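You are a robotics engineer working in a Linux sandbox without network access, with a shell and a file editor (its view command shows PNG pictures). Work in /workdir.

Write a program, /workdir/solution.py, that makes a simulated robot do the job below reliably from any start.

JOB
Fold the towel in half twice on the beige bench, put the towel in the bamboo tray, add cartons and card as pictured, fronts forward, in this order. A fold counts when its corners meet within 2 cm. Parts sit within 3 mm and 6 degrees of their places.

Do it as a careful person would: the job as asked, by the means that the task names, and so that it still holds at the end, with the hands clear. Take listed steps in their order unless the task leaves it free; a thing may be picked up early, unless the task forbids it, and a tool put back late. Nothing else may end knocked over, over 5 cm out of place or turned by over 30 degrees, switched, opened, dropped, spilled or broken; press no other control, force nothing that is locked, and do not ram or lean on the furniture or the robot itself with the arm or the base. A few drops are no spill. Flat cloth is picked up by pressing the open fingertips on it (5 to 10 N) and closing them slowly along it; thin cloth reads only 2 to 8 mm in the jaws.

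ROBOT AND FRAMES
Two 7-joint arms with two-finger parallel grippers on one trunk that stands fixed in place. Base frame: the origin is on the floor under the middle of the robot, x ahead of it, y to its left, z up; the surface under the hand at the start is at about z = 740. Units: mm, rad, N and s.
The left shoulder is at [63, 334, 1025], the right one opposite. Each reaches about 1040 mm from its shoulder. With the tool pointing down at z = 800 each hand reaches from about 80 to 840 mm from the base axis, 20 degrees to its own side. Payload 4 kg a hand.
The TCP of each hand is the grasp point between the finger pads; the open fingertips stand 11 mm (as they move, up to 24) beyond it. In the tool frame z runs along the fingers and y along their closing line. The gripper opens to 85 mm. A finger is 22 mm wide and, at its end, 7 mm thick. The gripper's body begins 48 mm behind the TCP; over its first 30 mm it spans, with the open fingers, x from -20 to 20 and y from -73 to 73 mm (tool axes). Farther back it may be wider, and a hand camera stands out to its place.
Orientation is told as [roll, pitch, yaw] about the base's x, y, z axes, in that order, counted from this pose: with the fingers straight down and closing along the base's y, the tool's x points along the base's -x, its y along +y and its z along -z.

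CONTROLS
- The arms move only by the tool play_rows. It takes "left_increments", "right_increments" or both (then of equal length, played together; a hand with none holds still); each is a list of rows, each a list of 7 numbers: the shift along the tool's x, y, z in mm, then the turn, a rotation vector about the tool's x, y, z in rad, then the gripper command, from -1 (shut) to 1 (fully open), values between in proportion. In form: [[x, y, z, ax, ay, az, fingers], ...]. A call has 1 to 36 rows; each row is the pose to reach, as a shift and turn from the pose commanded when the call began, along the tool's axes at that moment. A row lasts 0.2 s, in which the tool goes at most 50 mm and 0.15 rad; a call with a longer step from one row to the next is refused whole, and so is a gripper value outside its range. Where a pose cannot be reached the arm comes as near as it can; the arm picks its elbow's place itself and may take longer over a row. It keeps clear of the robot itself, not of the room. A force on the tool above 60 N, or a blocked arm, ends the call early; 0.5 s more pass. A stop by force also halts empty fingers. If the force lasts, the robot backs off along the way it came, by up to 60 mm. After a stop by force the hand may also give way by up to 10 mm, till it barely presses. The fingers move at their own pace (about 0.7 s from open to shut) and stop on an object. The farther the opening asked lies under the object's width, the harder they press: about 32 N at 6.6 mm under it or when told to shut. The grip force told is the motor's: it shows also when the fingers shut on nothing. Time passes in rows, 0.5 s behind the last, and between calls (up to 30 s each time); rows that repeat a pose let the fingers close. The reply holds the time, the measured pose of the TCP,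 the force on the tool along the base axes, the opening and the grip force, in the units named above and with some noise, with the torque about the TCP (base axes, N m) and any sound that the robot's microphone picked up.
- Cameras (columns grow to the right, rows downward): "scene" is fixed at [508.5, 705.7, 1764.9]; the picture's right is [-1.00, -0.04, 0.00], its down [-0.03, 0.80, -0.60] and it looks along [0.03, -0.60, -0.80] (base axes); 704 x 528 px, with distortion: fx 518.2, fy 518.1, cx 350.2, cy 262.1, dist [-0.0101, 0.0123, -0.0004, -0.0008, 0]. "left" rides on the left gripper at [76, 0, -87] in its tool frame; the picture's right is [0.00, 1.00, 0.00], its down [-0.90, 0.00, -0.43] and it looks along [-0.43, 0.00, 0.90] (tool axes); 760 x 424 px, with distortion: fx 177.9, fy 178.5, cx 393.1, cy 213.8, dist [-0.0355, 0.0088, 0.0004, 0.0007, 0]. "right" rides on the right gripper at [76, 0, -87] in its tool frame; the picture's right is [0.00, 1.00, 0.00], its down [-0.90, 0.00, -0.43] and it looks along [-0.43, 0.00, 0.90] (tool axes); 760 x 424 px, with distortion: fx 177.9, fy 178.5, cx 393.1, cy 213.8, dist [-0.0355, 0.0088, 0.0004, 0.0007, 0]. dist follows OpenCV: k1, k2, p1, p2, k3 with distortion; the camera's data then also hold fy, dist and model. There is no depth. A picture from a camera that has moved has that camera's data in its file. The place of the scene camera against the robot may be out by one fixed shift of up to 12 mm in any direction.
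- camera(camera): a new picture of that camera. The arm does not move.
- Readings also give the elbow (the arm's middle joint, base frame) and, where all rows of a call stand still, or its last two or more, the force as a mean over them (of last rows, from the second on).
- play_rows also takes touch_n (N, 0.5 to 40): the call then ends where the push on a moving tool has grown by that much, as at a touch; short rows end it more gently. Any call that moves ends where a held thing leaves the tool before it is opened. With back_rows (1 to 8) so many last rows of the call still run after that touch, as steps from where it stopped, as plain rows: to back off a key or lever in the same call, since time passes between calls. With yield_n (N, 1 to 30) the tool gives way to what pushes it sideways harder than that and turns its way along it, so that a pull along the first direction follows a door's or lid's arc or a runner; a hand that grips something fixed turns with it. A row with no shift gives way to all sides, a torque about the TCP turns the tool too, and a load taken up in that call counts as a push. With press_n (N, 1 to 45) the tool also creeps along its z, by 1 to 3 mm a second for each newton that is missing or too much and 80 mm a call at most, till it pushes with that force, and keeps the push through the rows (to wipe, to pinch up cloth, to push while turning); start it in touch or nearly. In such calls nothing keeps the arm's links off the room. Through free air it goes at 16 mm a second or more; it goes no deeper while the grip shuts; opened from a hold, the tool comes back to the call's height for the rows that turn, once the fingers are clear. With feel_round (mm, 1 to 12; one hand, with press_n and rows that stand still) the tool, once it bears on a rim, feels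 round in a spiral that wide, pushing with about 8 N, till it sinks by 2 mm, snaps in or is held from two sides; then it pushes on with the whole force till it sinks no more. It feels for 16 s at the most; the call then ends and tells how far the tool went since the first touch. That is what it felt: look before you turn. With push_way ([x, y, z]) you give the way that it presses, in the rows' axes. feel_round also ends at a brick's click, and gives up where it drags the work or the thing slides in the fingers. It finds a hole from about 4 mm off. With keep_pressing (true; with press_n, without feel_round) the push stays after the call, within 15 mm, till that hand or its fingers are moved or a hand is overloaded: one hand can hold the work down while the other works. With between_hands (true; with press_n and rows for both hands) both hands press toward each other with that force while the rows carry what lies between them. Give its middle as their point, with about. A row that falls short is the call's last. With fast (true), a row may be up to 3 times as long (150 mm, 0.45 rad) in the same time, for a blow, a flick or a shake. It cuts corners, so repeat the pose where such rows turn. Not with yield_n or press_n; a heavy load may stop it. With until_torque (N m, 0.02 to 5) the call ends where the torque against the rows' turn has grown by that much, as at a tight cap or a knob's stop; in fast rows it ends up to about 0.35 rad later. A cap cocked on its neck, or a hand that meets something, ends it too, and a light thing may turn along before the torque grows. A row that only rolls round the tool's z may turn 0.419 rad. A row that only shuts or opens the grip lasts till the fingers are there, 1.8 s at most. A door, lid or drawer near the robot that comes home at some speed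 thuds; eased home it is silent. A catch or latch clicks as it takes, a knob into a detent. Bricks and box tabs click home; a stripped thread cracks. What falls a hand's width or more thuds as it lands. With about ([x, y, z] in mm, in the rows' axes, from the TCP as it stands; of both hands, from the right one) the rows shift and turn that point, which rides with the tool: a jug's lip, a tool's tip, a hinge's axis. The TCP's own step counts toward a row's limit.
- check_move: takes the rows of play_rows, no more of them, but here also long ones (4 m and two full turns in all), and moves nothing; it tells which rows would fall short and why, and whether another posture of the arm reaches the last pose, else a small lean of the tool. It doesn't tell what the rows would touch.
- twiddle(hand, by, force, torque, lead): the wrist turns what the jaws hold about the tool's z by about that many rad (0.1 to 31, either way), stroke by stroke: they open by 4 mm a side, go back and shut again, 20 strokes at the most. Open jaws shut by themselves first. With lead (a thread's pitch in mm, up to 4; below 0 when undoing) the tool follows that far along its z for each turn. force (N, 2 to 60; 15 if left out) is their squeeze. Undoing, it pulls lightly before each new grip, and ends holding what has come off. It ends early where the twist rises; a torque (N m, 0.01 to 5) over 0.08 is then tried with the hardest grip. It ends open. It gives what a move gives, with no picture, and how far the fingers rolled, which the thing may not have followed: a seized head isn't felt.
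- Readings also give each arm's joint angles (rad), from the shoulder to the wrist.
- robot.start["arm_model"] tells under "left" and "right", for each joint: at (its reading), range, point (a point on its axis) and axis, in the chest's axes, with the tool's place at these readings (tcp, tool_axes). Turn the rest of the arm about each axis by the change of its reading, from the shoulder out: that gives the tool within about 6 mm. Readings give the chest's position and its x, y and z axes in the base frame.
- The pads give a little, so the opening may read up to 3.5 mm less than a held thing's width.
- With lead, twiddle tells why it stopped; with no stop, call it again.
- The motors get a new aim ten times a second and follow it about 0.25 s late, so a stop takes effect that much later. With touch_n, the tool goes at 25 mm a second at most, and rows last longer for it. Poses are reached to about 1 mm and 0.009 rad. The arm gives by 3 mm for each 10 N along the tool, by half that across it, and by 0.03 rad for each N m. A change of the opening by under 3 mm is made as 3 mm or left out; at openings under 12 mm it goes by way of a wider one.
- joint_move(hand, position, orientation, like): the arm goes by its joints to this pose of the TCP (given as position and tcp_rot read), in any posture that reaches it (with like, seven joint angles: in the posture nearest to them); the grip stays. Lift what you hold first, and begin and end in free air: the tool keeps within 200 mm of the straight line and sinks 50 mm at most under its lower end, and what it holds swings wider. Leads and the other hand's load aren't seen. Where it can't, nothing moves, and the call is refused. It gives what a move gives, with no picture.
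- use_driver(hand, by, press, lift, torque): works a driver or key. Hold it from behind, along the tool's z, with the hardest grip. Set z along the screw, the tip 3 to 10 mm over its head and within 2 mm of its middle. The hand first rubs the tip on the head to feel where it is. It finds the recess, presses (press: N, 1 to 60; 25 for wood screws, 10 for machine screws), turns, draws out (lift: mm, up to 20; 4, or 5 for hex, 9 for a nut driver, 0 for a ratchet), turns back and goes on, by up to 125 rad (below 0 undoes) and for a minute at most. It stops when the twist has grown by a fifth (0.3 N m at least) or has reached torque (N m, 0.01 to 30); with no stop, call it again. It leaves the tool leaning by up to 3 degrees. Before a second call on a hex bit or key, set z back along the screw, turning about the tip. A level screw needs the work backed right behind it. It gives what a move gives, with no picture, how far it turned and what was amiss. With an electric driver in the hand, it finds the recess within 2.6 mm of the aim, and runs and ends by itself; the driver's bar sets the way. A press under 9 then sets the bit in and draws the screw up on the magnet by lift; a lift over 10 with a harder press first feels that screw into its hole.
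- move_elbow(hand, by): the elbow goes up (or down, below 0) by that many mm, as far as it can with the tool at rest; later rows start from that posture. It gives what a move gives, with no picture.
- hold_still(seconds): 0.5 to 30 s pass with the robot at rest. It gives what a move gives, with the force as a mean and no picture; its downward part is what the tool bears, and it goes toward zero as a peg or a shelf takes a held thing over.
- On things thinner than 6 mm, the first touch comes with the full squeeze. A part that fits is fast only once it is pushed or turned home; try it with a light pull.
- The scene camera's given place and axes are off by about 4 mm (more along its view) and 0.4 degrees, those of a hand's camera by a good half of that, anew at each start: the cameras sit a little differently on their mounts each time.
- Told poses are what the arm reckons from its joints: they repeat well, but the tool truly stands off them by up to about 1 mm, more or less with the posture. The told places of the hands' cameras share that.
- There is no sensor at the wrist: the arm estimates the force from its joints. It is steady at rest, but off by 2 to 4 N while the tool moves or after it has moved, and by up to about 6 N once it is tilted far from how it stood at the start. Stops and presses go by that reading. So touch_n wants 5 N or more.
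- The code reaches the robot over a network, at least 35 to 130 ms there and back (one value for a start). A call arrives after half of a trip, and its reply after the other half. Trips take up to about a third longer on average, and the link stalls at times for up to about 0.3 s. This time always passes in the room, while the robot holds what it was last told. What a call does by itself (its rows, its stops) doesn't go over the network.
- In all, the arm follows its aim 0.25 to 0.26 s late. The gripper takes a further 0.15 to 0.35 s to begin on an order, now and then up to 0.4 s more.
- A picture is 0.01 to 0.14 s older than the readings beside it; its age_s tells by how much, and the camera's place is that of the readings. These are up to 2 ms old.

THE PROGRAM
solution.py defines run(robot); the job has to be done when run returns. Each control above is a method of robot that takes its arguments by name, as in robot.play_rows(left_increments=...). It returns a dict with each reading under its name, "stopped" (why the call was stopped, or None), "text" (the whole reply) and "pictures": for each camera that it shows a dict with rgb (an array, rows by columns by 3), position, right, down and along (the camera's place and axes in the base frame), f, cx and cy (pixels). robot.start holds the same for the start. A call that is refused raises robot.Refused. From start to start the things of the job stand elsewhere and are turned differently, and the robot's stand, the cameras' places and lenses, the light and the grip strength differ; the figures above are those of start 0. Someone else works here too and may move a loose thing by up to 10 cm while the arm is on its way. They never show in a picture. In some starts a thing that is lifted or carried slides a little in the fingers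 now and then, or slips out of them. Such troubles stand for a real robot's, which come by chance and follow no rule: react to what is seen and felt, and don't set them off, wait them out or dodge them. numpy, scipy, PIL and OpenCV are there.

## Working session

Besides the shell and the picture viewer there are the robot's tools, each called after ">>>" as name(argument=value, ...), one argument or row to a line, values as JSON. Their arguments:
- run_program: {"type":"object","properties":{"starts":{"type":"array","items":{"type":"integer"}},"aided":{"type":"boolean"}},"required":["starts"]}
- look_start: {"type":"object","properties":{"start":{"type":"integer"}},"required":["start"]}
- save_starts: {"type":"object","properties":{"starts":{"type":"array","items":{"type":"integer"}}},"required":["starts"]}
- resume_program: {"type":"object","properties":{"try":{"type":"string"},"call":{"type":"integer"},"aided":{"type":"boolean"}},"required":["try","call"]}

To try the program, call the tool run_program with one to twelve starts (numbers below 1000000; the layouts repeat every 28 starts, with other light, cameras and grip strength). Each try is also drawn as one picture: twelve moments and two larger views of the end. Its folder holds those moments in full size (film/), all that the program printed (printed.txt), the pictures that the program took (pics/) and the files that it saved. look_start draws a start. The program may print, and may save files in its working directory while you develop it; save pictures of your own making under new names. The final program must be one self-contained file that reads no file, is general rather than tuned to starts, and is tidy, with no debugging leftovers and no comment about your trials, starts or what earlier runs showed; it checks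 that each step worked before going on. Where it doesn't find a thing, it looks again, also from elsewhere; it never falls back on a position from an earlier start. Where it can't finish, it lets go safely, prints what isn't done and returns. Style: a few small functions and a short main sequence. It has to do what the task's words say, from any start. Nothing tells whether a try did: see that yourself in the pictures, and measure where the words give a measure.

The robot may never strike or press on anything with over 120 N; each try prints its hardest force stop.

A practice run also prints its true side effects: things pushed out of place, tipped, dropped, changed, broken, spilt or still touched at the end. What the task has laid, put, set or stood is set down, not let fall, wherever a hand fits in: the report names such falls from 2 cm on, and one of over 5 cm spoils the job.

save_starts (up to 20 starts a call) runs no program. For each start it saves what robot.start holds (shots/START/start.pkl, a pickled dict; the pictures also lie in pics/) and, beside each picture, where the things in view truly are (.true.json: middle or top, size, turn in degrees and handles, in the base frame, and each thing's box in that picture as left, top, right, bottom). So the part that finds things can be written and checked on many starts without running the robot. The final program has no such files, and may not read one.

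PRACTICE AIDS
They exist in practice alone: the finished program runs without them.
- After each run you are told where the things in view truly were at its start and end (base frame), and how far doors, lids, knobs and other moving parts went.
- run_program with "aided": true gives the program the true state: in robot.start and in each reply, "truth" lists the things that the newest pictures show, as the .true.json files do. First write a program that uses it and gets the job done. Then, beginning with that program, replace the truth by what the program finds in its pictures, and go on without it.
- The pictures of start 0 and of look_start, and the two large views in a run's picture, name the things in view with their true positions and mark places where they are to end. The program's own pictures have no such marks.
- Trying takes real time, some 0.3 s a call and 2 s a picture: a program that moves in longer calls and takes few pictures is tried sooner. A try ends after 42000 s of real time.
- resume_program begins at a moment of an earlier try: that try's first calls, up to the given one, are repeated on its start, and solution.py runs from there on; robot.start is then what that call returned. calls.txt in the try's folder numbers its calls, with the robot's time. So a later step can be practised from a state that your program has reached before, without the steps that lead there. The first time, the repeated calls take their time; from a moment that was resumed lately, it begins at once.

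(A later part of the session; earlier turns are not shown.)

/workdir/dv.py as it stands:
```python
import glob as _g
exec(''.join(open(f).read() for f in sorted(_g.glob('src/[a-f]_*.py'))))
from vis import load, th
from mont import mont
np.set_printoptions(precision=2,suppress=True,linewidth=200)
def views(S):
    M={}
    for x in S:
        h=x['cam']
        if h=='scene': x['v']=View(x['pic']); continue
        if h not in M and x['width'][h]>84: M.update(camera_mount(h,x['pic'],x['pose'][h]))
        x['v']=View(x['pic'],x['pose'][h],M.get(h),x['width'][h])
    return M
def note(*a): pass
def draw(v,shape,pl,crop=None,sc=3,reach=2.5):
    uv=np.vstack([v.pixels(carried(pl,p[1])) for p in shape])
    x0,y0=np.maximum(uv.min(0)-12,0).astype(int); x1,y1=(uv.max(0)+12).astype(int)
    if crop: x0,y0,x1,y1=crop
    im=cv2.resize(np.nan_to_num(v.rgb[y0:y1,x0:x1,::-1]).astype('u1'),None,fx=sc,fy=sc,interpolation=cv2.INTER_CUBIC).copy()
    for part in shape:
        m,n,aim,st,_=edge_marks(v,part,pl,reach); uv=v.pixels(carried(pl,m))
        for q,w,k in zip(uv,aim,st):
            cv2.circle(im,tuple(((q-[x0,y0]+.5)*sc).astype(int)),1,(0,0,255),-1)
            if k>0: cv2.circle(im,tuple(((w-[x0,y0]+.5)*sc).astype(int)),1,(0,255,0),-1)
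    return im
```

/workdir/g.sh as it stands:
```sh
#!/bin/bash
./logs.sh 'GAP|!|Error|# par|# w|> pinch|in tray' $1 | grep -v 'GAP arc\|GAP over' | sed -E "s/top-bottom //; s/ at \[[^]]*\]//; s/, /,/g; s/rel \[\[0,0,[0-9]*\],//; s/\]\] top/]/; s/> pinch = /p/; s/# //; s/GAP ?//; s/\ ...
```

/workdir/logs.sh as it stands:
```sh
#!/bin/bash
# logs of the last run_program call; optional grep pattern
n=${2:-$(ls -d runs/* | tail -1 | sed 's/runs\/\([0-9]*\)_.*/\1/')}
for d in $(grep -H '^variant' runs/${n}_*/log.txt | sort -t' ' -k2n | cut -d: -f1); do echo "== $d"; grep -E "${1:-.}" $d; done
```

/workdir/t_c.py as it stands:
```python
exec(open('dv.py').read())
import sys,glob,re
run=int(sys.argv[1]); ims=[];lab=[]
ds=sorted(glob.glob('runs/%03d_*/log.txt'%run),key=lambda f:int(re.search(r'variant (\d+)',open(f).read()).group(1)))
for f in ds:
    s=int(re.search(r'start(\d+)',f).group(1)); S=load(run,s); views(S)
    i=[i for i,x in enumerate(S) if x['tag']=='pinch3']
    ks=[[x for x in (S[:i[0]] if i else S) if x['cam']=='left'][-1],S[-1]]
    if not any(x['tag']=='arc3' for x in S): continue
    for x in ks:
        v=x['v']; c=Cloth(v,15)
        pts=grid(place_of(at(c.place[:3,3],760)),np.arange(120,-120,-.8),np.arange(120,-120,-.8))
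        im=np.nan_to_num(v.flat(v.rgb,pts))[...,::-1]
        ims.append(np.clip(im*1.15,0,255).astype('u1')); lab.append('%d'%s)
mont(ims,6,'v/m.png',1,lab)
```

>>> run_program(
  starts=[0,1,3,4,5,6,7,8,9,10,11,12],
  aided=true,
)

```text
start 0: the program ran to its end; ended at 109 s after 46 calls; force stops 0; side effects: none; picture: runs/025_start0/film.png
truly, at the start (base frame, mm): towel middle [617.0, 112.0, 743.0], its own corners [[423.0, 222.0, 745.0], [506.0, -81.0, 743.0], [812.0, 5.0, 743.0], [728.0, 306.0, 743.0]], 100% lying open; beige bench top [815.0, -30.0, 740.0], turned -90.0 degrees; bamboo tray top [573.0, -252.0, 745.0], turned -90.0 degrees; price card middle [474.0, -442.0, 776.0], turned 169.0 degrees; small cream carton middle [756.0, -421.0, 785.0], turned 124.0 degrees; large wash carton middle [592.0, -397.0, 807.0], turned -86.0 degrees; price card rest middle [474.0, -442.0, 751.0], turned 169.0 degrees; bamboo tray middle [594.0, -252.0, 755.0], turned -90.0 degrees
truly, at the end (base frame, mm): towel middle [573.0, -248.0, 757.0], its own corners [[657.0, -164.0, 748.0], [633.0, -172.0, 750.0], [647.0, -186.0, 748.0], [652.0, -172.0, 758.0]], 27% lying open; beige bench top [815.0, -30.0, 740.0], turned -90.0 degrees; bamboo tray top [573.0, -252.0, 745.0], turned -90.0 degrees; price card middle [474.0, -442.0, 776.0], turned 169.0 degrees; small cream carton middle [756.0, -421.0, 785.0], turned 124.0 degrees; large wash carton middle [592.0, -397.0, 807.0], turned -86.0 degrees; bamboo tray middle [594.0, -252.0, 755.0], turned -90.0 degrees; price card rest middle [474.0, -442.0, 751.0], turned 169.0 degrees

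start 1: the program ran to its end; ended at 118 s after 49 calls; force stops 0; side effects: none; picture: runs/025_start1/film.png
truly, at the start (base frame, mm): towel middle [524.0, 121.0, 743.0], its own corners [[333.0, 235.0, 745.0], [408.0, -69.0, 743.0], [716.0, 8.0, 743.0], [640.0, 312.0, 743.0]], 100% lying open; beige bench top [715.0, -30.0, 740.0], turned -90.0 degrees; bamboo tray top [473.0, -252.0, 745.0], turned -90.0 degrees; price card middle [403.0, -424.0, 776.0], turned 172.0 degrees; small cream carton middle [722.0, -379.0, 785.0], turned 31.0 degrees; large wash carton middle [497.0, -431.0, 807.0], turned 138.0 degrees; price card rest middle [403.0, -424.0, 751.0], turned 172.0 degrees; header card middle [715.0, -689.0, 841.0], turned 0.0 degrees; bamboo tray middle [494.0, -252.0, 755.0], turned -90.0 degrees; lane divider middle [715.0, -730.0, 798.0], turned 0.0 degrees; card rest middle [715.0, -710.0, 755.0], turned 0.0 degrees; new bud box middle [630.0, -835.0, 778.0], turned -86.0 degrees
truly, at the end (base frame, mm): towel middle [470.0, -255.0, 758.0], its own corners [[535.0, -167.0, 748.0], [536.0, -180.0, 749.0], [554.0, -196.0, 748.0], [539.0, -169.0, 757.0]], 26% lying open; beige bench top [715.0, -30.0, 740.0], turned -90.0 degrees; bamboo tray top [473.0, -252.0, 745.0], turned -90.0 degrees; price card middle [403.0, -424.0, 776.0], turned 172.0 degrees; small cream carton middle [722.0, -379.0, 785.0], turned 31.0 degrees; large wash carton middle [497.0, -431.0, 807.0], turned 138.0 degrees; bamboo tray middle [494.0, -252.0, 755.0], turned -90.0 degrees; price card rest middle [403.0, -424.0, 751.0], turned 172.0 degrees

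start 3: the program ran to its end; ended at 110 s after 49 calls; force stops 0; side effects: none; picture: runs/025_start3/film.png
truly, at the start (base frame, mm): towel middle [526.0, 126.0, 743.0], its own corners [[338.0, 245.0, 745.0], [405.0, -61.0, 743.0], [715.0, 9.0, 743.0], [647.0, 314.0, 743.0]], 100% lying open; beige bench top [715.0, -30.0, 740.0], turned -90.0 degrees; bamboo tray top [473.0, -252.0, 745.0], turned -90.0 degrees; price card middle [388.0, -424.0, 776.0], turned 162.0 degrees; small cream carton middle [663.0, -411.0, 785.0], turned 87.0 degrees; large wash carton middle [511.0, -423.0, 807.0], turned 144.0 degrees; price card rest middle [388.0, -424.0, 751.0], turned 162.0 degrees; bamboo tray middle [494.0, -252.0, 755.0], turned -90.0 degrees; header card middle [715.0, -689.0, 841.0], turned 0.0 degrees
truly, at the end (base frame, mm): towel middle [469.0, -258.0, 757.0], its own corners [[540.0, -201.0, 748.0], [538.0, -169.0, 760.0], [541.0, -163.0, 748.0], [541.0, -189.0, 750.0]], 28% lying open; beige bench top [715.0, -30.0, 740.0], turned -90.0 degrees; bamboo tray top [473.0, -252.0, 745.0], turned -90.0 degrees; price card middle [388.0, -424.0, 776.0], turned 162.0 degrees; small cream carton middle [663.0, -411.0, 785.0], turned 87.0 degrees; large wash carton middle [511.0, -423.0, 807.0], turned 144.0 degrees; bamboo tray middle [494.0, -252.0, 755.0], turned -90.0 degrees; price card rest middle [388.0, -424.0, 751.0], turned 162.0 degrees

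start 4: the program ran to its end; ended at 33 s after 14 calls; force stops 0; side effects: face towel is still touched; picture: runs/025_start4/film.png
truly, at the start (base frame, mm): towel middle [578.0, 143.0, 743.0], its own corners [[384.0, 252.0, 745.0], [468.0, -51.0, 743.0], [772.0, 36.0, 747.0], [688.0, 337.0, 743.0]], 100% lying open; beige bench top [715.0, 20.0, 740.0], turned -90.0 degrees; bamboo tray top [473.0, -202.0, 745.0], turned -90.0 degrees; price card middle [404.0, -374.0, 776.0], turned -147.0 degrees; small cream carton middle [732.0, -422.0, 785.0], turned -94.0 degrees; large wash carton middle [579.0, -371.0, 807.0], turned -95.0 degrees; new bud box middle [630.0, -785.0, 778.0], turned -86.0 degrees; bamboo tray middle [494.0, -202.0, 755.0], turned -90.0 degrees; header card middle [715.0, -639.0, 841.0], turned 0.0 degrees; price card rest middle [404.0, -374.0, 751.0], turned -147.0 degrees
truly, at the end (base frame, mm): towel middle [582.0, 142.0, 743.0], its own corners [[399.0, 251.0, 745.0], [485.0, -56.0, 743.0], [761.0, 37.0, 748.0], [680.0, 340.0, 743.0]], 94% lying open; beige bench top [715.0, 20.0, 740.0], turned -90.0 degrees; bamboo tray top [473.0, -202.0, 745.0], turned -90.0 degrees; price card middle [404.0, -374.0, 776.0], turned -147.0 degrees; small cream carton middle [732.0, -422.0, 785.0], turned -94.0 degrees; large wash carton middle [579.0, -371.0, 807.0], turned -95.0 degrees; bamboo tray middle [494.0, -202.0, 755.0], turned -90.0 degrees; leaflet middle [900.0, -143.0, 873.0], turned -74.0 degrees; price card rest middle [404.0, -374.0, 751.0], turned -147.0 degrees
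NOT DONE the towel was not pinched up

start 5: the program ran to its end; ended at 113 s after 51 calls; force stops 0; side effects: none; picture: runs/025_start5/film.png
truly, at the start (base frame, mm): towel middle [650.0, 209.0, 743.0], its own corners [[480.0, 353.0, 745.0], [505.0, 40.0, 743.0], [822.0, 67.0, 743.0], [795.0, 379.0, 743.0]], 100% lying open; beige bench top [865.0, 20.0, 740.0], turned -90.0 degrees; bamboo tray top [623.0, -202.0, 745.0], turned -90.0 degrees; price card middle [555.0, -375.0, 776.0], turned 157.0 degrees; small cream carton middle [759.0, -373.0, 785.0], turned 21.0 degrees; large wash carton middle [654.0, -386.0, 807.0], turned -5.0 degrees
truly, at the end (base frame, mm): towel middle [615.0, -194.0, 757.0], its own corners [[684.0, -113.0, 754.0], [684.0, -116.0, 748.0], [706.0, -136.0, 748.0], [683.0, -111.0, 762.0]], 27% lying open; beige bench top [865.0, 20.0, 740.0], turned -90.0 degrees; bamboo tray top [623.0, -202.0, 745.0], turned -90.0 degrees; price card middle [555.0, -375.0, 776.0], turned 157.0 degrees; small cream carton middle [759.0, -373.0, 785.0], turned 21.0 degrees; large wash carton middle [654.0, -386.0, 807.0], turned -5.0 degrees; bamboo tray middle [644.0, -202.0, 755.0], turned -90.0 degrees; price card rest middle [555.0, -375.0, 751.0], turned 157.0 degrees

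start 6: the program ran to its end; ended at 110 s after 50 calls; force stops 0; side effects: none; picture: runs/025_start6/film.png
truly, at the start (base frame, mm): towel middle [623.0, 165.0, 743.0], its own corners [[454.0, 309.0, 745.0], [478.0, -4.0, 743.0], [795.0, 23.0, 743.0], [768.0, 334.0, 743.0]], 100% lying open; beige bench top [765.0, 20.0, 740.0], turned -90.0 degrees; bamboo tray top [523.0, -202.0, 745.0], turned -90.0 degrees; price card middle [552.0, -389.0, 776.0], turned 165.0 degrees; small cream carton middle [698.0, -367.0, 785.0], turned -73.0 degrees; large wash carton middle [422.0, -434.0, 807.0], turned -178.0 degrees; price card rest middle [552.0, -389.0, 751.0], turned 165.0 degrees; bamboo tray middle [544.0, -202.0, 755.0], turned -90.0 degrees; header card middle [765.0, -639.0, 841.0], turned 0.0 degrees
truly, at the end (base frame, mm): towel middle [522.0, -196.0, 760.0], its own corners [[590.0, -104.0, 748.0], [595.0, -129.0, 767.0], [599.0, -119.0, 753.0], [597.0, -145.0, 753.0]], 24% lying open; beige bench top [765.0, 20.0, 740.0], turned -90.0 degrees; bamboo tray top [523.0, -202.0, 745.0], turned -90.0 degrees; price card middle [552.0, -389.0, 776.0], turned 165.0 degrees; small cream carton middle [698.0, -367.0, 785.0], turned -73.0 degrees; large wash carton middle [422.0, -434.0, 807.0], turned -178.0 degrees; bamboo tray middle [543.0, -202.0, 755.0], turned -90.0 degrees; price card rest middle [552.0, -389.0, 751.0], turned 165.0 degrees; leaflet middle [925.0, -77.0, 873.0], turned -94.0 degrees

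start 7: the program ran to its end; ended at 107 s after 50 calls; force stops 0; side effects: none; picture: runs/025_start7/film.png
truly, at the start (base frame, mm): towel middle [504.0, 204.0, 743.0], its own corners [[318.0, 326.0, 745.0], [381.0, 18.0, 743.0], [692.0, 84.0, 743.0], [627.0, 390.0, 743.0]], 100% lying open; beige bench top [665.0, 20.0, 740.0], turned -90.0 degrees; bamboo tray top [423.0, -202.0, 745.0], turned -90.0 degrees; price card middle [328.0, -382.0, 776.0], turned -167.0 degrees; small cream carton middle [472.0, -424.0, 785.0], turned -136.0 degrees; large wash carton middle [609.0, -399.0, 807.0], turned -103.0 degrees; new bud box middle [580.0, -785.0, 778.0], turned -86.0 degrees; bamboo tray middle [444.0, -202.0, 755.0], turned -90.0 degrees; leaflet middle [865.0, -66.0, 873.0], turned -78.0 degrees; header card middle [665.0, -639.0, 841.0], turned 0.0 degrees
truly, at the end (base frame, mm): towel middle [420.0, -210.0, 757.0], its own corners [[494.0, -160.0, 748.0], [489.0, -121.0, 758.0], [495.0, -118.0, 748.0], [498.0, -146.0, 749.0]], 28% lying open; beige bench top [665.0, 20.0, 740.0], turned -90.0 degrees; bamboo tray top [423.0, -202.0, 745.0], turned -90.0 degrees; price card middle [328.0, -382.0, 776.0], turned -167.0 degrees; small cream carton middle [472.0, -424.0, 785.0], turned -136.0 degrees; large wash carton middle [609.0, -399.0, 807.0], turned -103.0 degrees; bamboo tray middle [444.0, -202.0, 755.0], turned -90.0 degrees; price card rest middle [328.0, -382.0, 751.0], turned -167.0 degrees

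start 8: the program ran to its end; ended at 109 s after 52 calls; force stops 0; side effects: none; picture: runs/025_start8/film.png
truly, at the start (base frame, mm): towel middle [609.0, 125.0, 743.0], its own corners [[422.0, 245.0, 745.0], [487.0, -62.0, 743.0], [798.0, 7.0, 743.0], [731.0, 312.0, 743.0]], 100% lying open; beige bench top [765.0, -30.0, 740.0], turned -90.0 degrees; bamboo tray top [523.0, -252.0, 745.0], turned -90.0 degrees; price card middle [487.0, -408.0, 776.0], turned 180.0 degrees; small cream carton middle [753.0, -345.0, 785.0], turned -110.0 degrees; large wash carton middle [617.0, -409.0, 807.0], turned -164.0 degrees; price card rest middle [487.0, -408.0, 751.0], turned 180.0 degrees; bamboo tray middle [544.0, -252.0, 755.0], turned -90.0 degrees; header card middle [765.0, -689.0, 841.0], turned 0.0 degrees
truly, at the end (base frame, mm): towel middle [520.0, -251.0, 758.0], its own corners [[587.0, -182.0, 748.0], [590.0, -173.0, 767.0], [597.0, -165.0, 757.0], [597.0, -180.0, 752.0]], 26% lying open; beige bench top [765.0, -30.0, 740.0], turned -90.0 degrees; bamboo tray top [523.0, -252.0, 745.0], turned -90.0 degrees; price card middle [487.0, -408.0, 776.0], turned 180.0 degrees; small cream carton middle [753.0, -345.0, 785.0], turned -110.0 degrees; large wash carton middle [617.0, -409.0, 807.0], turned -164.0 degrees; bamboo tray middle [544.0, -252.0, 755.0], turned -90.0 degrees; price card rest middle [487.0, -408.0, 751.0], turned 180.0 degrees

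start 9: the program ran to its end; ended at 120 s after 51 calls; force stops 0; side effects: none; picture: runs/025_start9/film.png
truly, at the start (base frame, mm): towel middle [494.0, 117.0, 743.0], its own corners [[324.0, 260.0, 745.0], [350.0, -53.0, 743.0], [667.0, -24.0, 743.0], [638.0, 288.0, 743.0]], 100% lying open; beige bench top [665.0, -80.0, 740.0], turned -90.0 degrees; bamboo tray top [423.0, -302.0, 745.0], turned -90.0 degrees; price card middle [330.0, -455.0, 776.0], turned -166.0 degrees; small cream carton middle [513.0, -485.0, 785.0], turned -134.0 degrees; large wash carton middle [638.0, -426.0, 807.0], turned 122.0 degrees; price card rest middle [330.0, -455.0, 751.0], turned -166.0 degrees; bamboo tray middle [444.0, -302.0, 755.0], turned -90.0 degrees; header card middle [665.0, -739.0, 841.0], turned 0.0 degrees; lane divider middle [665.0, -780.0, 798.0], turned 0.0 degrees; card rest middle [665.0, -760.0, 755.0], turned 0.0 degrees
truly, at the end (base frame, mm): towel middle [414.0, -292.0, 757.0], its own corners [[476.0, -203.0, 753.0], [474.0, -205.0, 748.0], [503.0, -234.0, 748.0], [475.0, -204.0, 759.0]], 27% lying open; beige bench top [665.0, -80.0, 740.0], turned -90.0 degrees; bamboo tray top [423.0, -302.0, 745.0], turned -90.0 degrees; price card middle [330.0, -455.0, 776.0], turned -166.0 degrees; small cream carton middle [513.0, -485.0, 785.0], turned -134.0 degrees; large wash carton middle [638.0, -426.0, 807.0], turned 122.0 degrees; bamboo tray middle [444.0, -302.0, 755.0], turned -90.0 degrees; price card rest middle [330.0, -455.0, 751.0], turned -166.0 degrees

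start 10: the program ran to its end; ended at 101 s after 49 calls; force stops 0; side effects: none; picture: runs/025_start10/film.png
truly, at the start (base frame, mm): towel middle [507.0, 238.0, 743.0], its own corners [[329.0, 371.0, 745.0], [373.0, 60.0, 743.0], [687.0, 107.0, 743.0], [641.0, 416.0, 743.0]], 100% lying open; beige bench top [665.0, 120.0, 740.0], turned -90.0 degrees; bamboo tray top [423.0, -102.0, 745.0], turned -90.0 degrees; price card middle [335.0, -291.0, 776.0], turned 174.0 degrees; small cream carton middle [667.0, -275.0, 785.0], turned 3.0 degrees; large wash carton middle [585.0, -337.0, 807.0], turned 108.0 degrees; bamboo tray middle [444.0, -102.0, 755.0], turned -90.0 degrees; price card rest middle [335.0, -291.0, 751.0], turned 174.0 degrees; header card middle [665.0, -539.0, 841.0], turned 0.0 degrees; leaflet middle [868.0, -73.0, 873.0], turned -83.0 degrees
truly, at the end (base frame, mm): towel middle [422.0, -100.0, 758.0], its own corners [[488.0, -35.0, 748.0], [496.0, -21.0, 768.0], [496.0, -7.0, 751.0], [498.0, -34.0, 752.0]], 27% lying open; beige bench top [665.0, 120.0, 740.0], turned -90.0 degrees; bamboo tray top [423.0, -102.0, 745.0], turned -90.0 degrees; price card middle [335.0, -291.0, 776.0], turned 174.0 degrees; small cream carton middle [667.0, -275.0, 785.0], turned 3.0 degrees; large wash carton middle [585.0, -337.0, 807.0], turned 108.0 degrees; bamboo tray middle [444.0, -102.0, 755.0], turned -90.0 degrees; price card rest middle [335.0, -291.0, 751.0], turned 174.0 degrees

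start 11: the program ran to its end; ended at 108 s after 47 calls; force stops 0; side effects: none; picture: runs/025_start11/film.png
truly, at the start (base frame, mm): towel middle [515.0, 68.0, 743.0], its own corners [[356.0, 223.0, 745.0], [359.0, -91.0, 743.0], [677.0, -86.0, 743.0], [672.0, 227.0, 743.0]], 100% lying open; beige bench top [715.0, -80.0, 740.0], turned -90.0 degrees; bamboo tray top [473.0, -302.0, 745.0], turned -90.0 degrees; price card middle [369.0, -469.0, 776.0], turned 176.0 degrees; small cream carton middle [708.0, -384.0, 785.0], turned 146.0 degrees; large wash carton middle [446.0, -531.0, 807.0], turned -180.0 degrees; price card rest middle [369.0, -469.0, 751.0], turned 176.0 degrees; bamboo tray middle [494.0, -302.0, 755.0], turned -90.0 degrees
truly, at the end (base frame, mm): towel middle [473.0, -291.0, 758.0], its own corners [[547.0, -210.0, 754.0], [545.0, -213.0, 749.0], [558.0, -237.0, 748.0], [547.0, -210.0, 761.0]], 26% lying open; beige bench top [715.0, -80.0, 740.0], turned -90.0 degrees; bamboo tray top [473.0, -302.0, 745.0], turned -90.0 degrees; price card middle [369.0, -469.0, 776.0], turned 176.0 degrees; small cream carton middle [708.0, -384.0, 785.0], turned 146.0 degrees; large wash carton middle [446.0, -531.0, 807.0], turned -180.0 degrees; bamboo tray middle [493.0, -302.0, 755.0], turned -90.0 degrees; price card rest middle [369.0, -469.0, 751.0], turned 176.0 degrees; leaflet middle [898.0, -298.0, 873.0], turned -92.0 degrees

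start 12: the program ran to its end; ended at 112 s after 51 calls; force stops 0; side effects: none; picture: runs/025_start12/film.png
truly, at the start (base frame, mm): towel middle [494.0, 146.0, 743.0], its own corners [[363.0, 326.0, 745.0], [312.0, 16.0, 743.0], [626.0, -33.0, 743.0], [675.0, 276.0, 743.0]], 100% lying open; beige bench top [665.0, -30.0, 740.0], turned -90.0 degrees; bamboo tray top [423.0, -252.0, 745.0], turned -90.0 degrees; price card middle [341.0, -418.0, 776.0], turned -166.0 degrees; small cream carton middle [630.0, -483.0, 785.0], turned 64.0 degrees; large wash carton middle [448.0, -439.0, 807.0], turned 95.0 degrees; header card middle [665.0, -689.0, 841.0], turned 0.0 degrees; lane divider middle [665.0, -730.0, 798.0], turned 0.0 degrees; card rest middle [665.0, -710.0, 755.0], turned 0.0 degrees; price card rest middle [341.0, -418.0, 751.0], turned -166.0 degrees; bamboo tray middle [444.0, -252.0, 755.0], turned -90.0 degrees; new bud box middle [580.0, -835.0, 778.0], turned -86.0 degrees; new bud box middle [668.0, -835.0, 778.0], turned 93.0 degrees; new bud box middle [756.0, -835.0, 778.0], turned -96.0 degrees
truly, at the end (base frame, mm): towel middle [421.0, -242.0, 758.0], its own corners [[486.0, -154.0, 753.0], [483.0, -155.0, 748.0], [501.0, -185.0, 748.0], [492.0, -155.0, 758.0]], 26% lying open; beige bench top [665.0, -30.0, 740.0], turned -90.0 degrees; bamboo tray top [423.0, -252.0, 745.0], turned -90.0 degrees; price card middle [341.0, -418.0, 776.0], turned -166.0 degrees; small cream carton middle [630.0, -483.0, 785.0], turned 64.0 degrees; large wash carton middle [448.0, -439.0, 807.0], turned 95.0 degrees; bamboo tray middle [444.0, -252.0, 755.0], turned -90.0 degrees; price card rest middle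 [341.0, -418.0, 751.0], turned -166.0 degrees; leaflet middle [803.0, -136.0, 873.0], turned -89.0 degrees
```

```bash
cd /workdir; ./g.sh; python3 t_c.py 25
```

```text
10 par -12 40 -25 p3.20 1 right [6,1,7] left [8,1,5] top 755 p7.20 w 6.8 fold2 31 [2,17,23],[4,31,8],[8,1,8] 770 p14.80 w 14.4 tray 29 [8,14,28],[8,28,11],[10,1,12] 778 in tray [-0.4  1.7] 0.6 moved [ 0.1 -0.3] 
6 par -12 40 -25 p3.60 1 right [5,2,7] left [6,2,5] top 755 p7.60 w 6.5 fold2 32 [0,21,21],[3,32,9],[6,1,8] 768 p17.30 w 14.1 tray 42 [5,-25,27],[9,-15,13],[7,-41,13] 786 in tray [ 1.3 13.8] -0.6 moved [-0.1 -0. ] 
3 par -24 40 -25 p4.30 1 right [4,10,7] left [4,7,5] top 758 p8.40 w 6.5 fold2 35 [-5,31,16],[-5,35,4],[4,8,7] 779 p19.70 w 15.1 tray 38 [-2,32,20],[1,38,8],[1,12,10] 776 in tray [-1.8  0.4] 0.9 moved [-0.2 -0.3] 
7 par -24 40 -25 p4.00 1 right [5,8,7] left [5,10,5] top 766 p8.40 w 6.4 fold2 34 [0,31,19],[1,34,8],[6,9,6] 771 p18.70 w 16.5 tray 42 [-5,39,18],[1,42,8],[4,14,9] 775 in tray [-0.5 -0.2] -0 moved [-0.3 -0.4] 
4 par -35 40 -25 p0.00 ! NOT DONE the towel was not pinched up 
8 par -35 40 -25 p4.80 1 right [7,8,7] left [8,8,4] top 759 p7.60 w 6 fold2 27 [-4,20,21],[2,27,13],[8,9,7] 773 p18.40 w 15.9 tray 20 [3,9,27],[10,17,17],[10,2,12] 777 in tray [0.1 1.7] 0 moved [-0.6 -0.3] 
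5 par 0 40 15 p4.30 1 right [3,0,6] left [8,-1,5] top 764 p8.90 top 45 [7,-13,25],[23,-23,43],[2,17,28] 932 w 7.9 held 48 [-2,-5,3],[27,-40,3],[2,1,14] 771 fold2 48 [-2,-5,3],[27,-40,3],[2,1,14] 768 p17.50 w 15.2 tray 34 [0,-3,8],[22,-23,8],[-1,2,22] 776 in tray [-8.2  7.9] -0 moved [-0.2 -0.2] 
12 par 0 50 15 p4.30 1 right [5,0,6] left [6,-1,5] top 761 p8.90 top 34 [1,-6,38],[18,-20,49],[8,13,43] 943 w 8.9 held 47 [2,-7,3],[19,-43,3],[8,-2,12] 781 fold2 47 [2,-6,3],[19,-43,3],[8,-2,12] 776 p16.70 w 15.7 tray 35 [-3,-1,8],[15,-31,8],[6,-1,18] 775 in tray [-4.7 10.8] 2.7 moved [0.1 0.2] 
1 par 0 60 15 p4.40 1 right [2,0,6] left [8,-1,5] top 764 p8.40 top 50 [2,-12,41],[13,-27,49],[-6,19,45] 947 w 8 held 33 [0,-16,5],[16,-29,3],[3,1,11] 783 fold2 34 [1,-16,5],[17,-29,3],[4,0,12] 773 p16.80 w 15.6 tray 35 [1,-13,9],[19,-29,8],[4,-2,17] 776 in tray [-0.1 -1.8] 3.9 moved [-0.1  0.5] 
9 par 0 40 35 p3.60 1 right [4,1,7] left [5,0,5] top 765 p8.80 top 47 [5,-14,29],[22,-29,48],[-2,11,31] 935 w 8.1 held 47 [-1,-5,3],[26,-39,3],[1,-1,14] 778 fold2 47 [-2,-4,3],[26,-39,3],[1,-1,14] 768 p17.60 w 16.4 tray 41 [-2,-2,8],[27,-31,8],[-1,-1,19] 774 in tray [-8.7  6.7] 6.6 moved [-0.1  0.3] 
11 par 0 50 35 p4.80 1 right [8,2,7] left [6,0,5] top 759 p8.80 top 60 [1,-26,42],[14,-45,54],[0,13,44] 941 w 8.8 held 39 [-3,-8,3],[8,-36,3],[0,2,12] 782 fold2 39 [-3,-8,3],[8,-36,3],[0,2,12] 774 p18.00 w 16.3 tray 29 [-2,-3,9],[11,-27,8],[0,0,21] 775 in tray [-2.1  8.9] 0.1 moved [-0.  -0.6] 
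0 par 0 60 35 p5.20 1 right [4,0,6] left [6,-1,5] top 766 p8.40 top 58 [-2,-38,44],[6,-45,51],[-3,12,54] 944 w 8 held 24 [-23,-8,6],[-10,-19,3],[-1,-3,11] 786 fold2 24 [-23,-8,6],[-10,-19,3],[-1,-3,11] 774 p18.40 w 16.4 tray 25 [-24,-8,10],[-10,-22,8],[-5,-8,18] 778 in tray [2.1 1.8] 0 moved [0.  0.2] 
```

View /workdir/v/m.png

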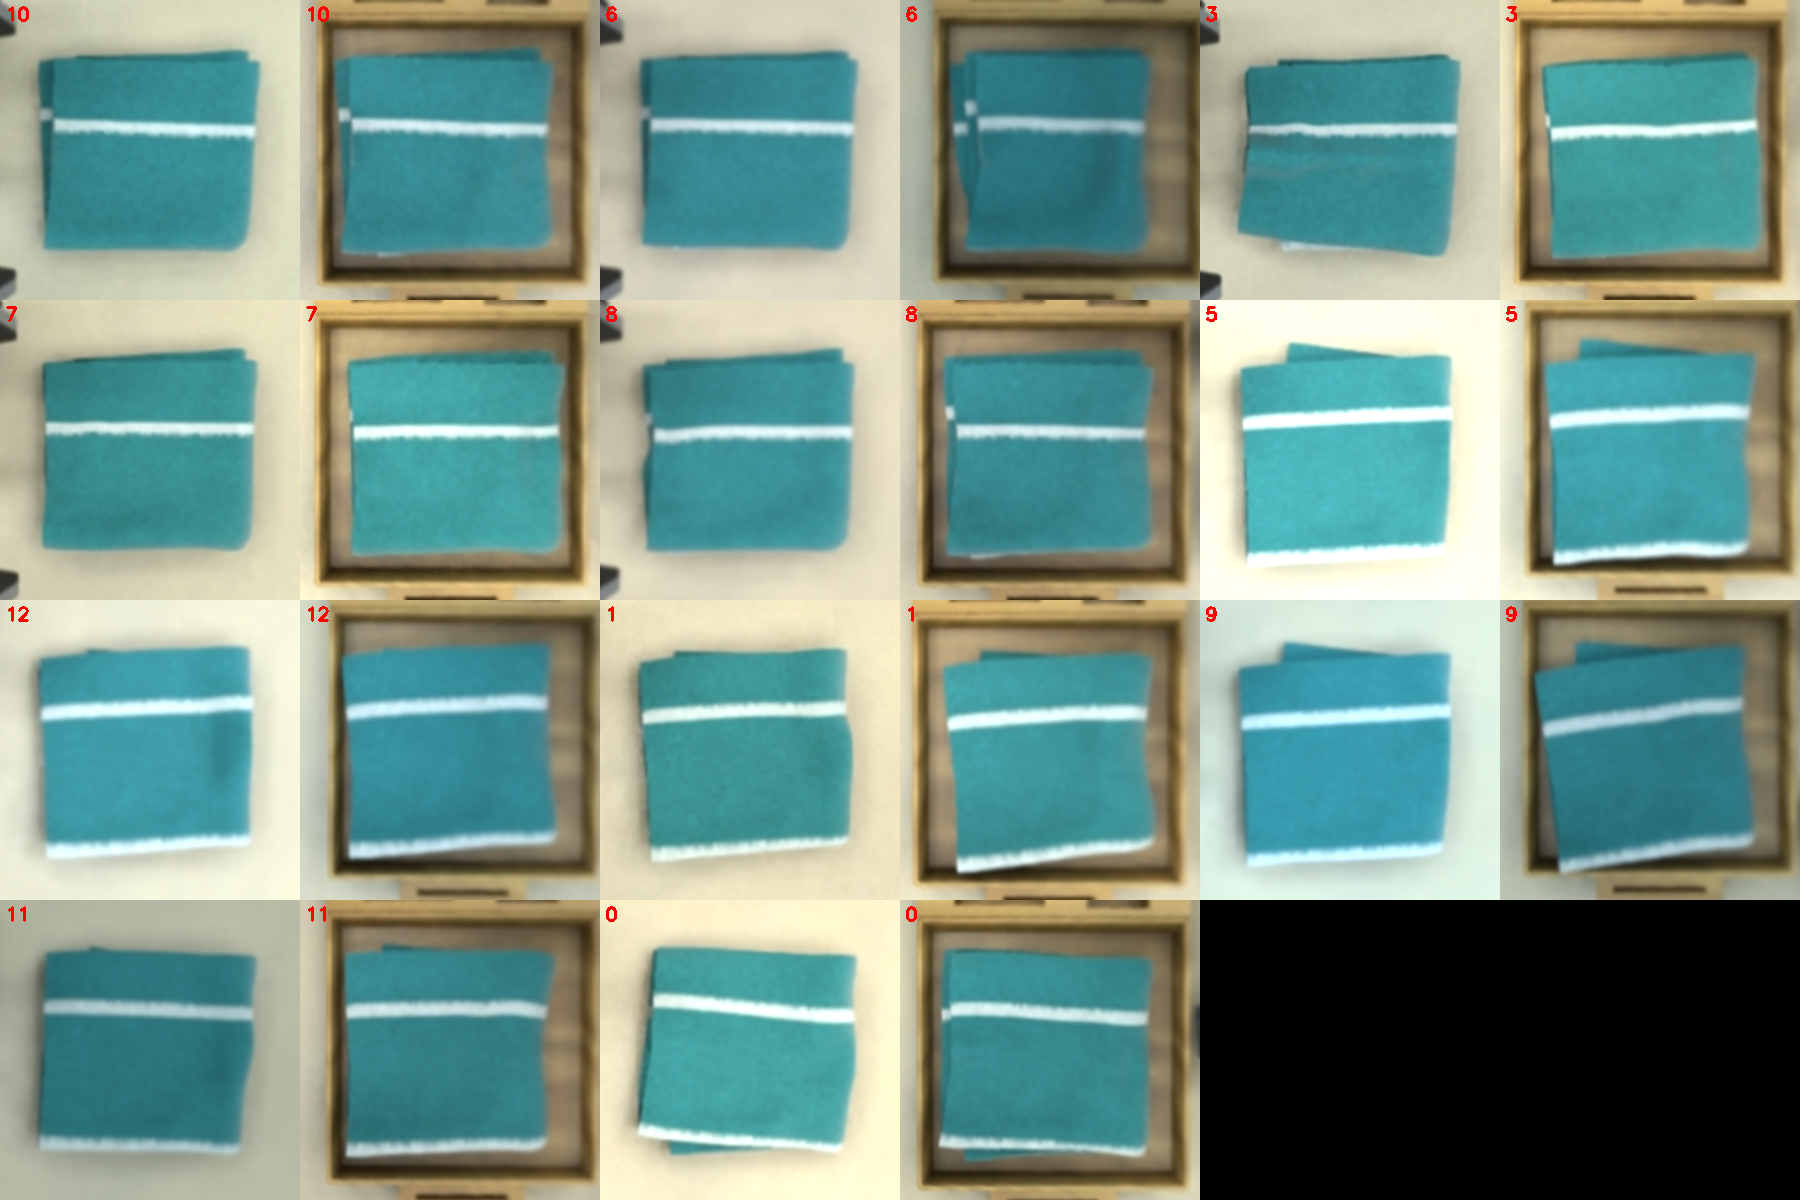

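```bash
cd /workdir; python3 t_f.py 25 | head -5; grep -A22 'GAP1' runs/025_start10/log.txt | cut -c1-200; git -C /workdir status 2>&1 | head -1; sed -n '/^def fold_again/,/^def fold_middle/p' src/d_towel.py | head -14
```

```text
25 10 sz (168,324) O0 ( 69,159) O1 ( 69,-159) O2-O1 (  6,  1) | O0 moved (  1,-23) (  0,  0) | O1-O0 (  2, 17) O2-O1 (  2, 14) hand (  2,132)
25  6 sz (167,323) O0 ( 72,158) O1 ( 71,-160) O2-O1 (  5,  2) | O0 moved (  1,-23) (  0,  0) | O1-O0 ( -0, 21) O2-O1 (  3, 11) hand (  2,131)
25  3 sz (165,327) O0 ( 71,154) O1 ( 70,-166) O2-O1 (  4, 10) | O0 moved (  3,-26) (  1,  0) | O1-O0 ( -5, 31) O2-O1 ( -0,  4) hand (  2,130)
25  7 sz (166,326) O0 ( 69,151) O1 ( 67,-166) O2-O1 (  5,  8) | O0 moved (  2,-24) (  0,  0) | O1-O0 (  0, 31) O2-O1 (  1,  3) hand (  3,131)
25  8 sz (168,325) O0 ( 68,153) O1 ( 67,-166) O2-O1 (  7,  8) | O0 moved (  3,-18) (  0,  0) | O1-O0 ( -4, 20) O2-O1 (  6,  7) hand (  4,130)
GAP1 top-bottom right [6, 1, 7] left [8, 1, 5] at [514, 383, 743] top 755.0
  [48] l [440,72,871,179,8,0] e=[-0.7,-0.1,0.6,-0.1,0.0,-0.3] F=[-3.2,0.9,-0.7] w=40.3 ff=0.1 q7=-0.5 q3=0.4 []  
  [49] l [440,72,775,179,8,0] e=[-0.3,0.1,-0.2,-0.0,0.1,-0.1] F=[-3.0,-0.4,1.0] w=40.3 ff=0.0 q7=-0.5 q3=0.3 []  
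  [50] l [441,69,764,179,8,0] e=[0.2,-2.9,-11.0,-0.1,-0.5,-0.1] F=[-5.0,2.1,17.0] w=41.6 ff=3.5 q7=-0.5 q3=0.3 ['press_n', 'push_way']  
  [54] l [443,73,768,179,8,-1] e=[2.1,3.8,3.4,0.3,0.6,-0.2] F=[-2.4,3.5,18.0] w=7.2 ff=36.7 q7=-0.5 q3=0.3 ['press_n', 'push_way']  
> pinch = 7.20
  [56] l [439,101,840,179,-1,1] e=[-2.0,-0.1,-8.6,-0.2,-0.1,0.6] F=[-1.7,2.7,0.4] w=6.8 ff=35.0 q7=-0.3 q3=0.2 []  
  pic 7 left arc1
GAP arc1 302 rel [[0, 0, 3], [-28, -298, 60], [-11, -286, 87], [8, 2, 8]] top 839.0
# w 6.8
  [60] l [447,312,875,179,-26,0] e=[0.6,0.0,-1.1,-0.2,-0.6,0.0] F=[-1.8,2.4,-1.0] w=5.9 ff=32.0 q7=0.7 q3=0.1 []  
  [62] l [447,357,789,179,-25,0] e=[-0.8,0.3,-0.3,0.2,0.4,-0.1] F=[0.5,2.9,1.2] w=5.9 ff=31.7 q7=1.0 q3=0.1 []  
  pic 8 left arc3
  pic 9 right arc3
GAP arc3 54 rel [[0, 0, 3], [-9, -35, 44], [2, 18, 43], [8, 1, 8]] top 790.0
  [66] l [449,411,910,179,-25,0] e=[0.4,0.1,0.5,-0.3,0.0,0.1] F=[-0.9,1.2,0.9] w=30.1 ff=0.1 q7=0.8 q3=0.2 []  
  [69] l [443,387,900,90,-22,0] e=[-0.3,-0.2,-0.3,0.3,-0.0,-0.2] F=[-1.2,1.7,1.4] w=85.1 ff=0.0 q7=2.2 q3=-0.2 []  
  pic 10 left view:find_towel
cloth [444.8 300.5] 0.0 [164.5 181. ] 0.93 True
GAP fold2 31 rel [[0, 0, 3], [2, 17, 23], [4, 31, 8], [8, 1, 8]] top 770.0
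  [71] l [415,449,960,90,-40,0] e=[0.2,-0.3,0.2,-0.2,0.0,-0.0] F=[-0.6,0.1,2.5] w=85.1 ff=0.1 q7=2.4 q3=-0.2 []  
# lean 0
  [76] r [443,259,860,-180,0,0] e=[-1.6,0.7,1.7,0.2,0.0,-0.1] F=[-0.2,1.2,-2.5] w=54.4 ff=0.0 q7=-1.0 q3=-0.2 []  
bash: line 151: git: command not found
def fold_again(arms, strip, length):
    """With the left hand, turns the strip's right end over onto its left end."""
    def on_strip(along, height, lean, opening=0):
        return touching('left', strip, np.array([P['off'] + P['dx'] * along / length, along - length / 2, height]), 180, (lean, 0), opening)

    W, al = P['W2'], P['al']
    mid = P['a'] - W / 2
    arms.travel('left', on_strip(mid, 110, al, W))
    pinch(arms, {'left': on_strip(mid, 15, al, W)}, P['F2'])
    radius = (322 - P['back'] - mid) / 2
    arc = [on_strip(mid + radius * (1 - np.cos(t)), 8 + (P['h'] - 8) * t / np.pi + (radius - 12) * np.sin(t), al + (P['be'] - al) * min(1, t / 2.2))
           for t in np.linspace(0, np.pi, 31)[1:]]
    if P['H']:
        up = [on_strip(mid + (z - 8) * min(1, 0.5 + z / 300), z, 0) for z in np.linspace(8, P['H'], 20)[1:]]
```

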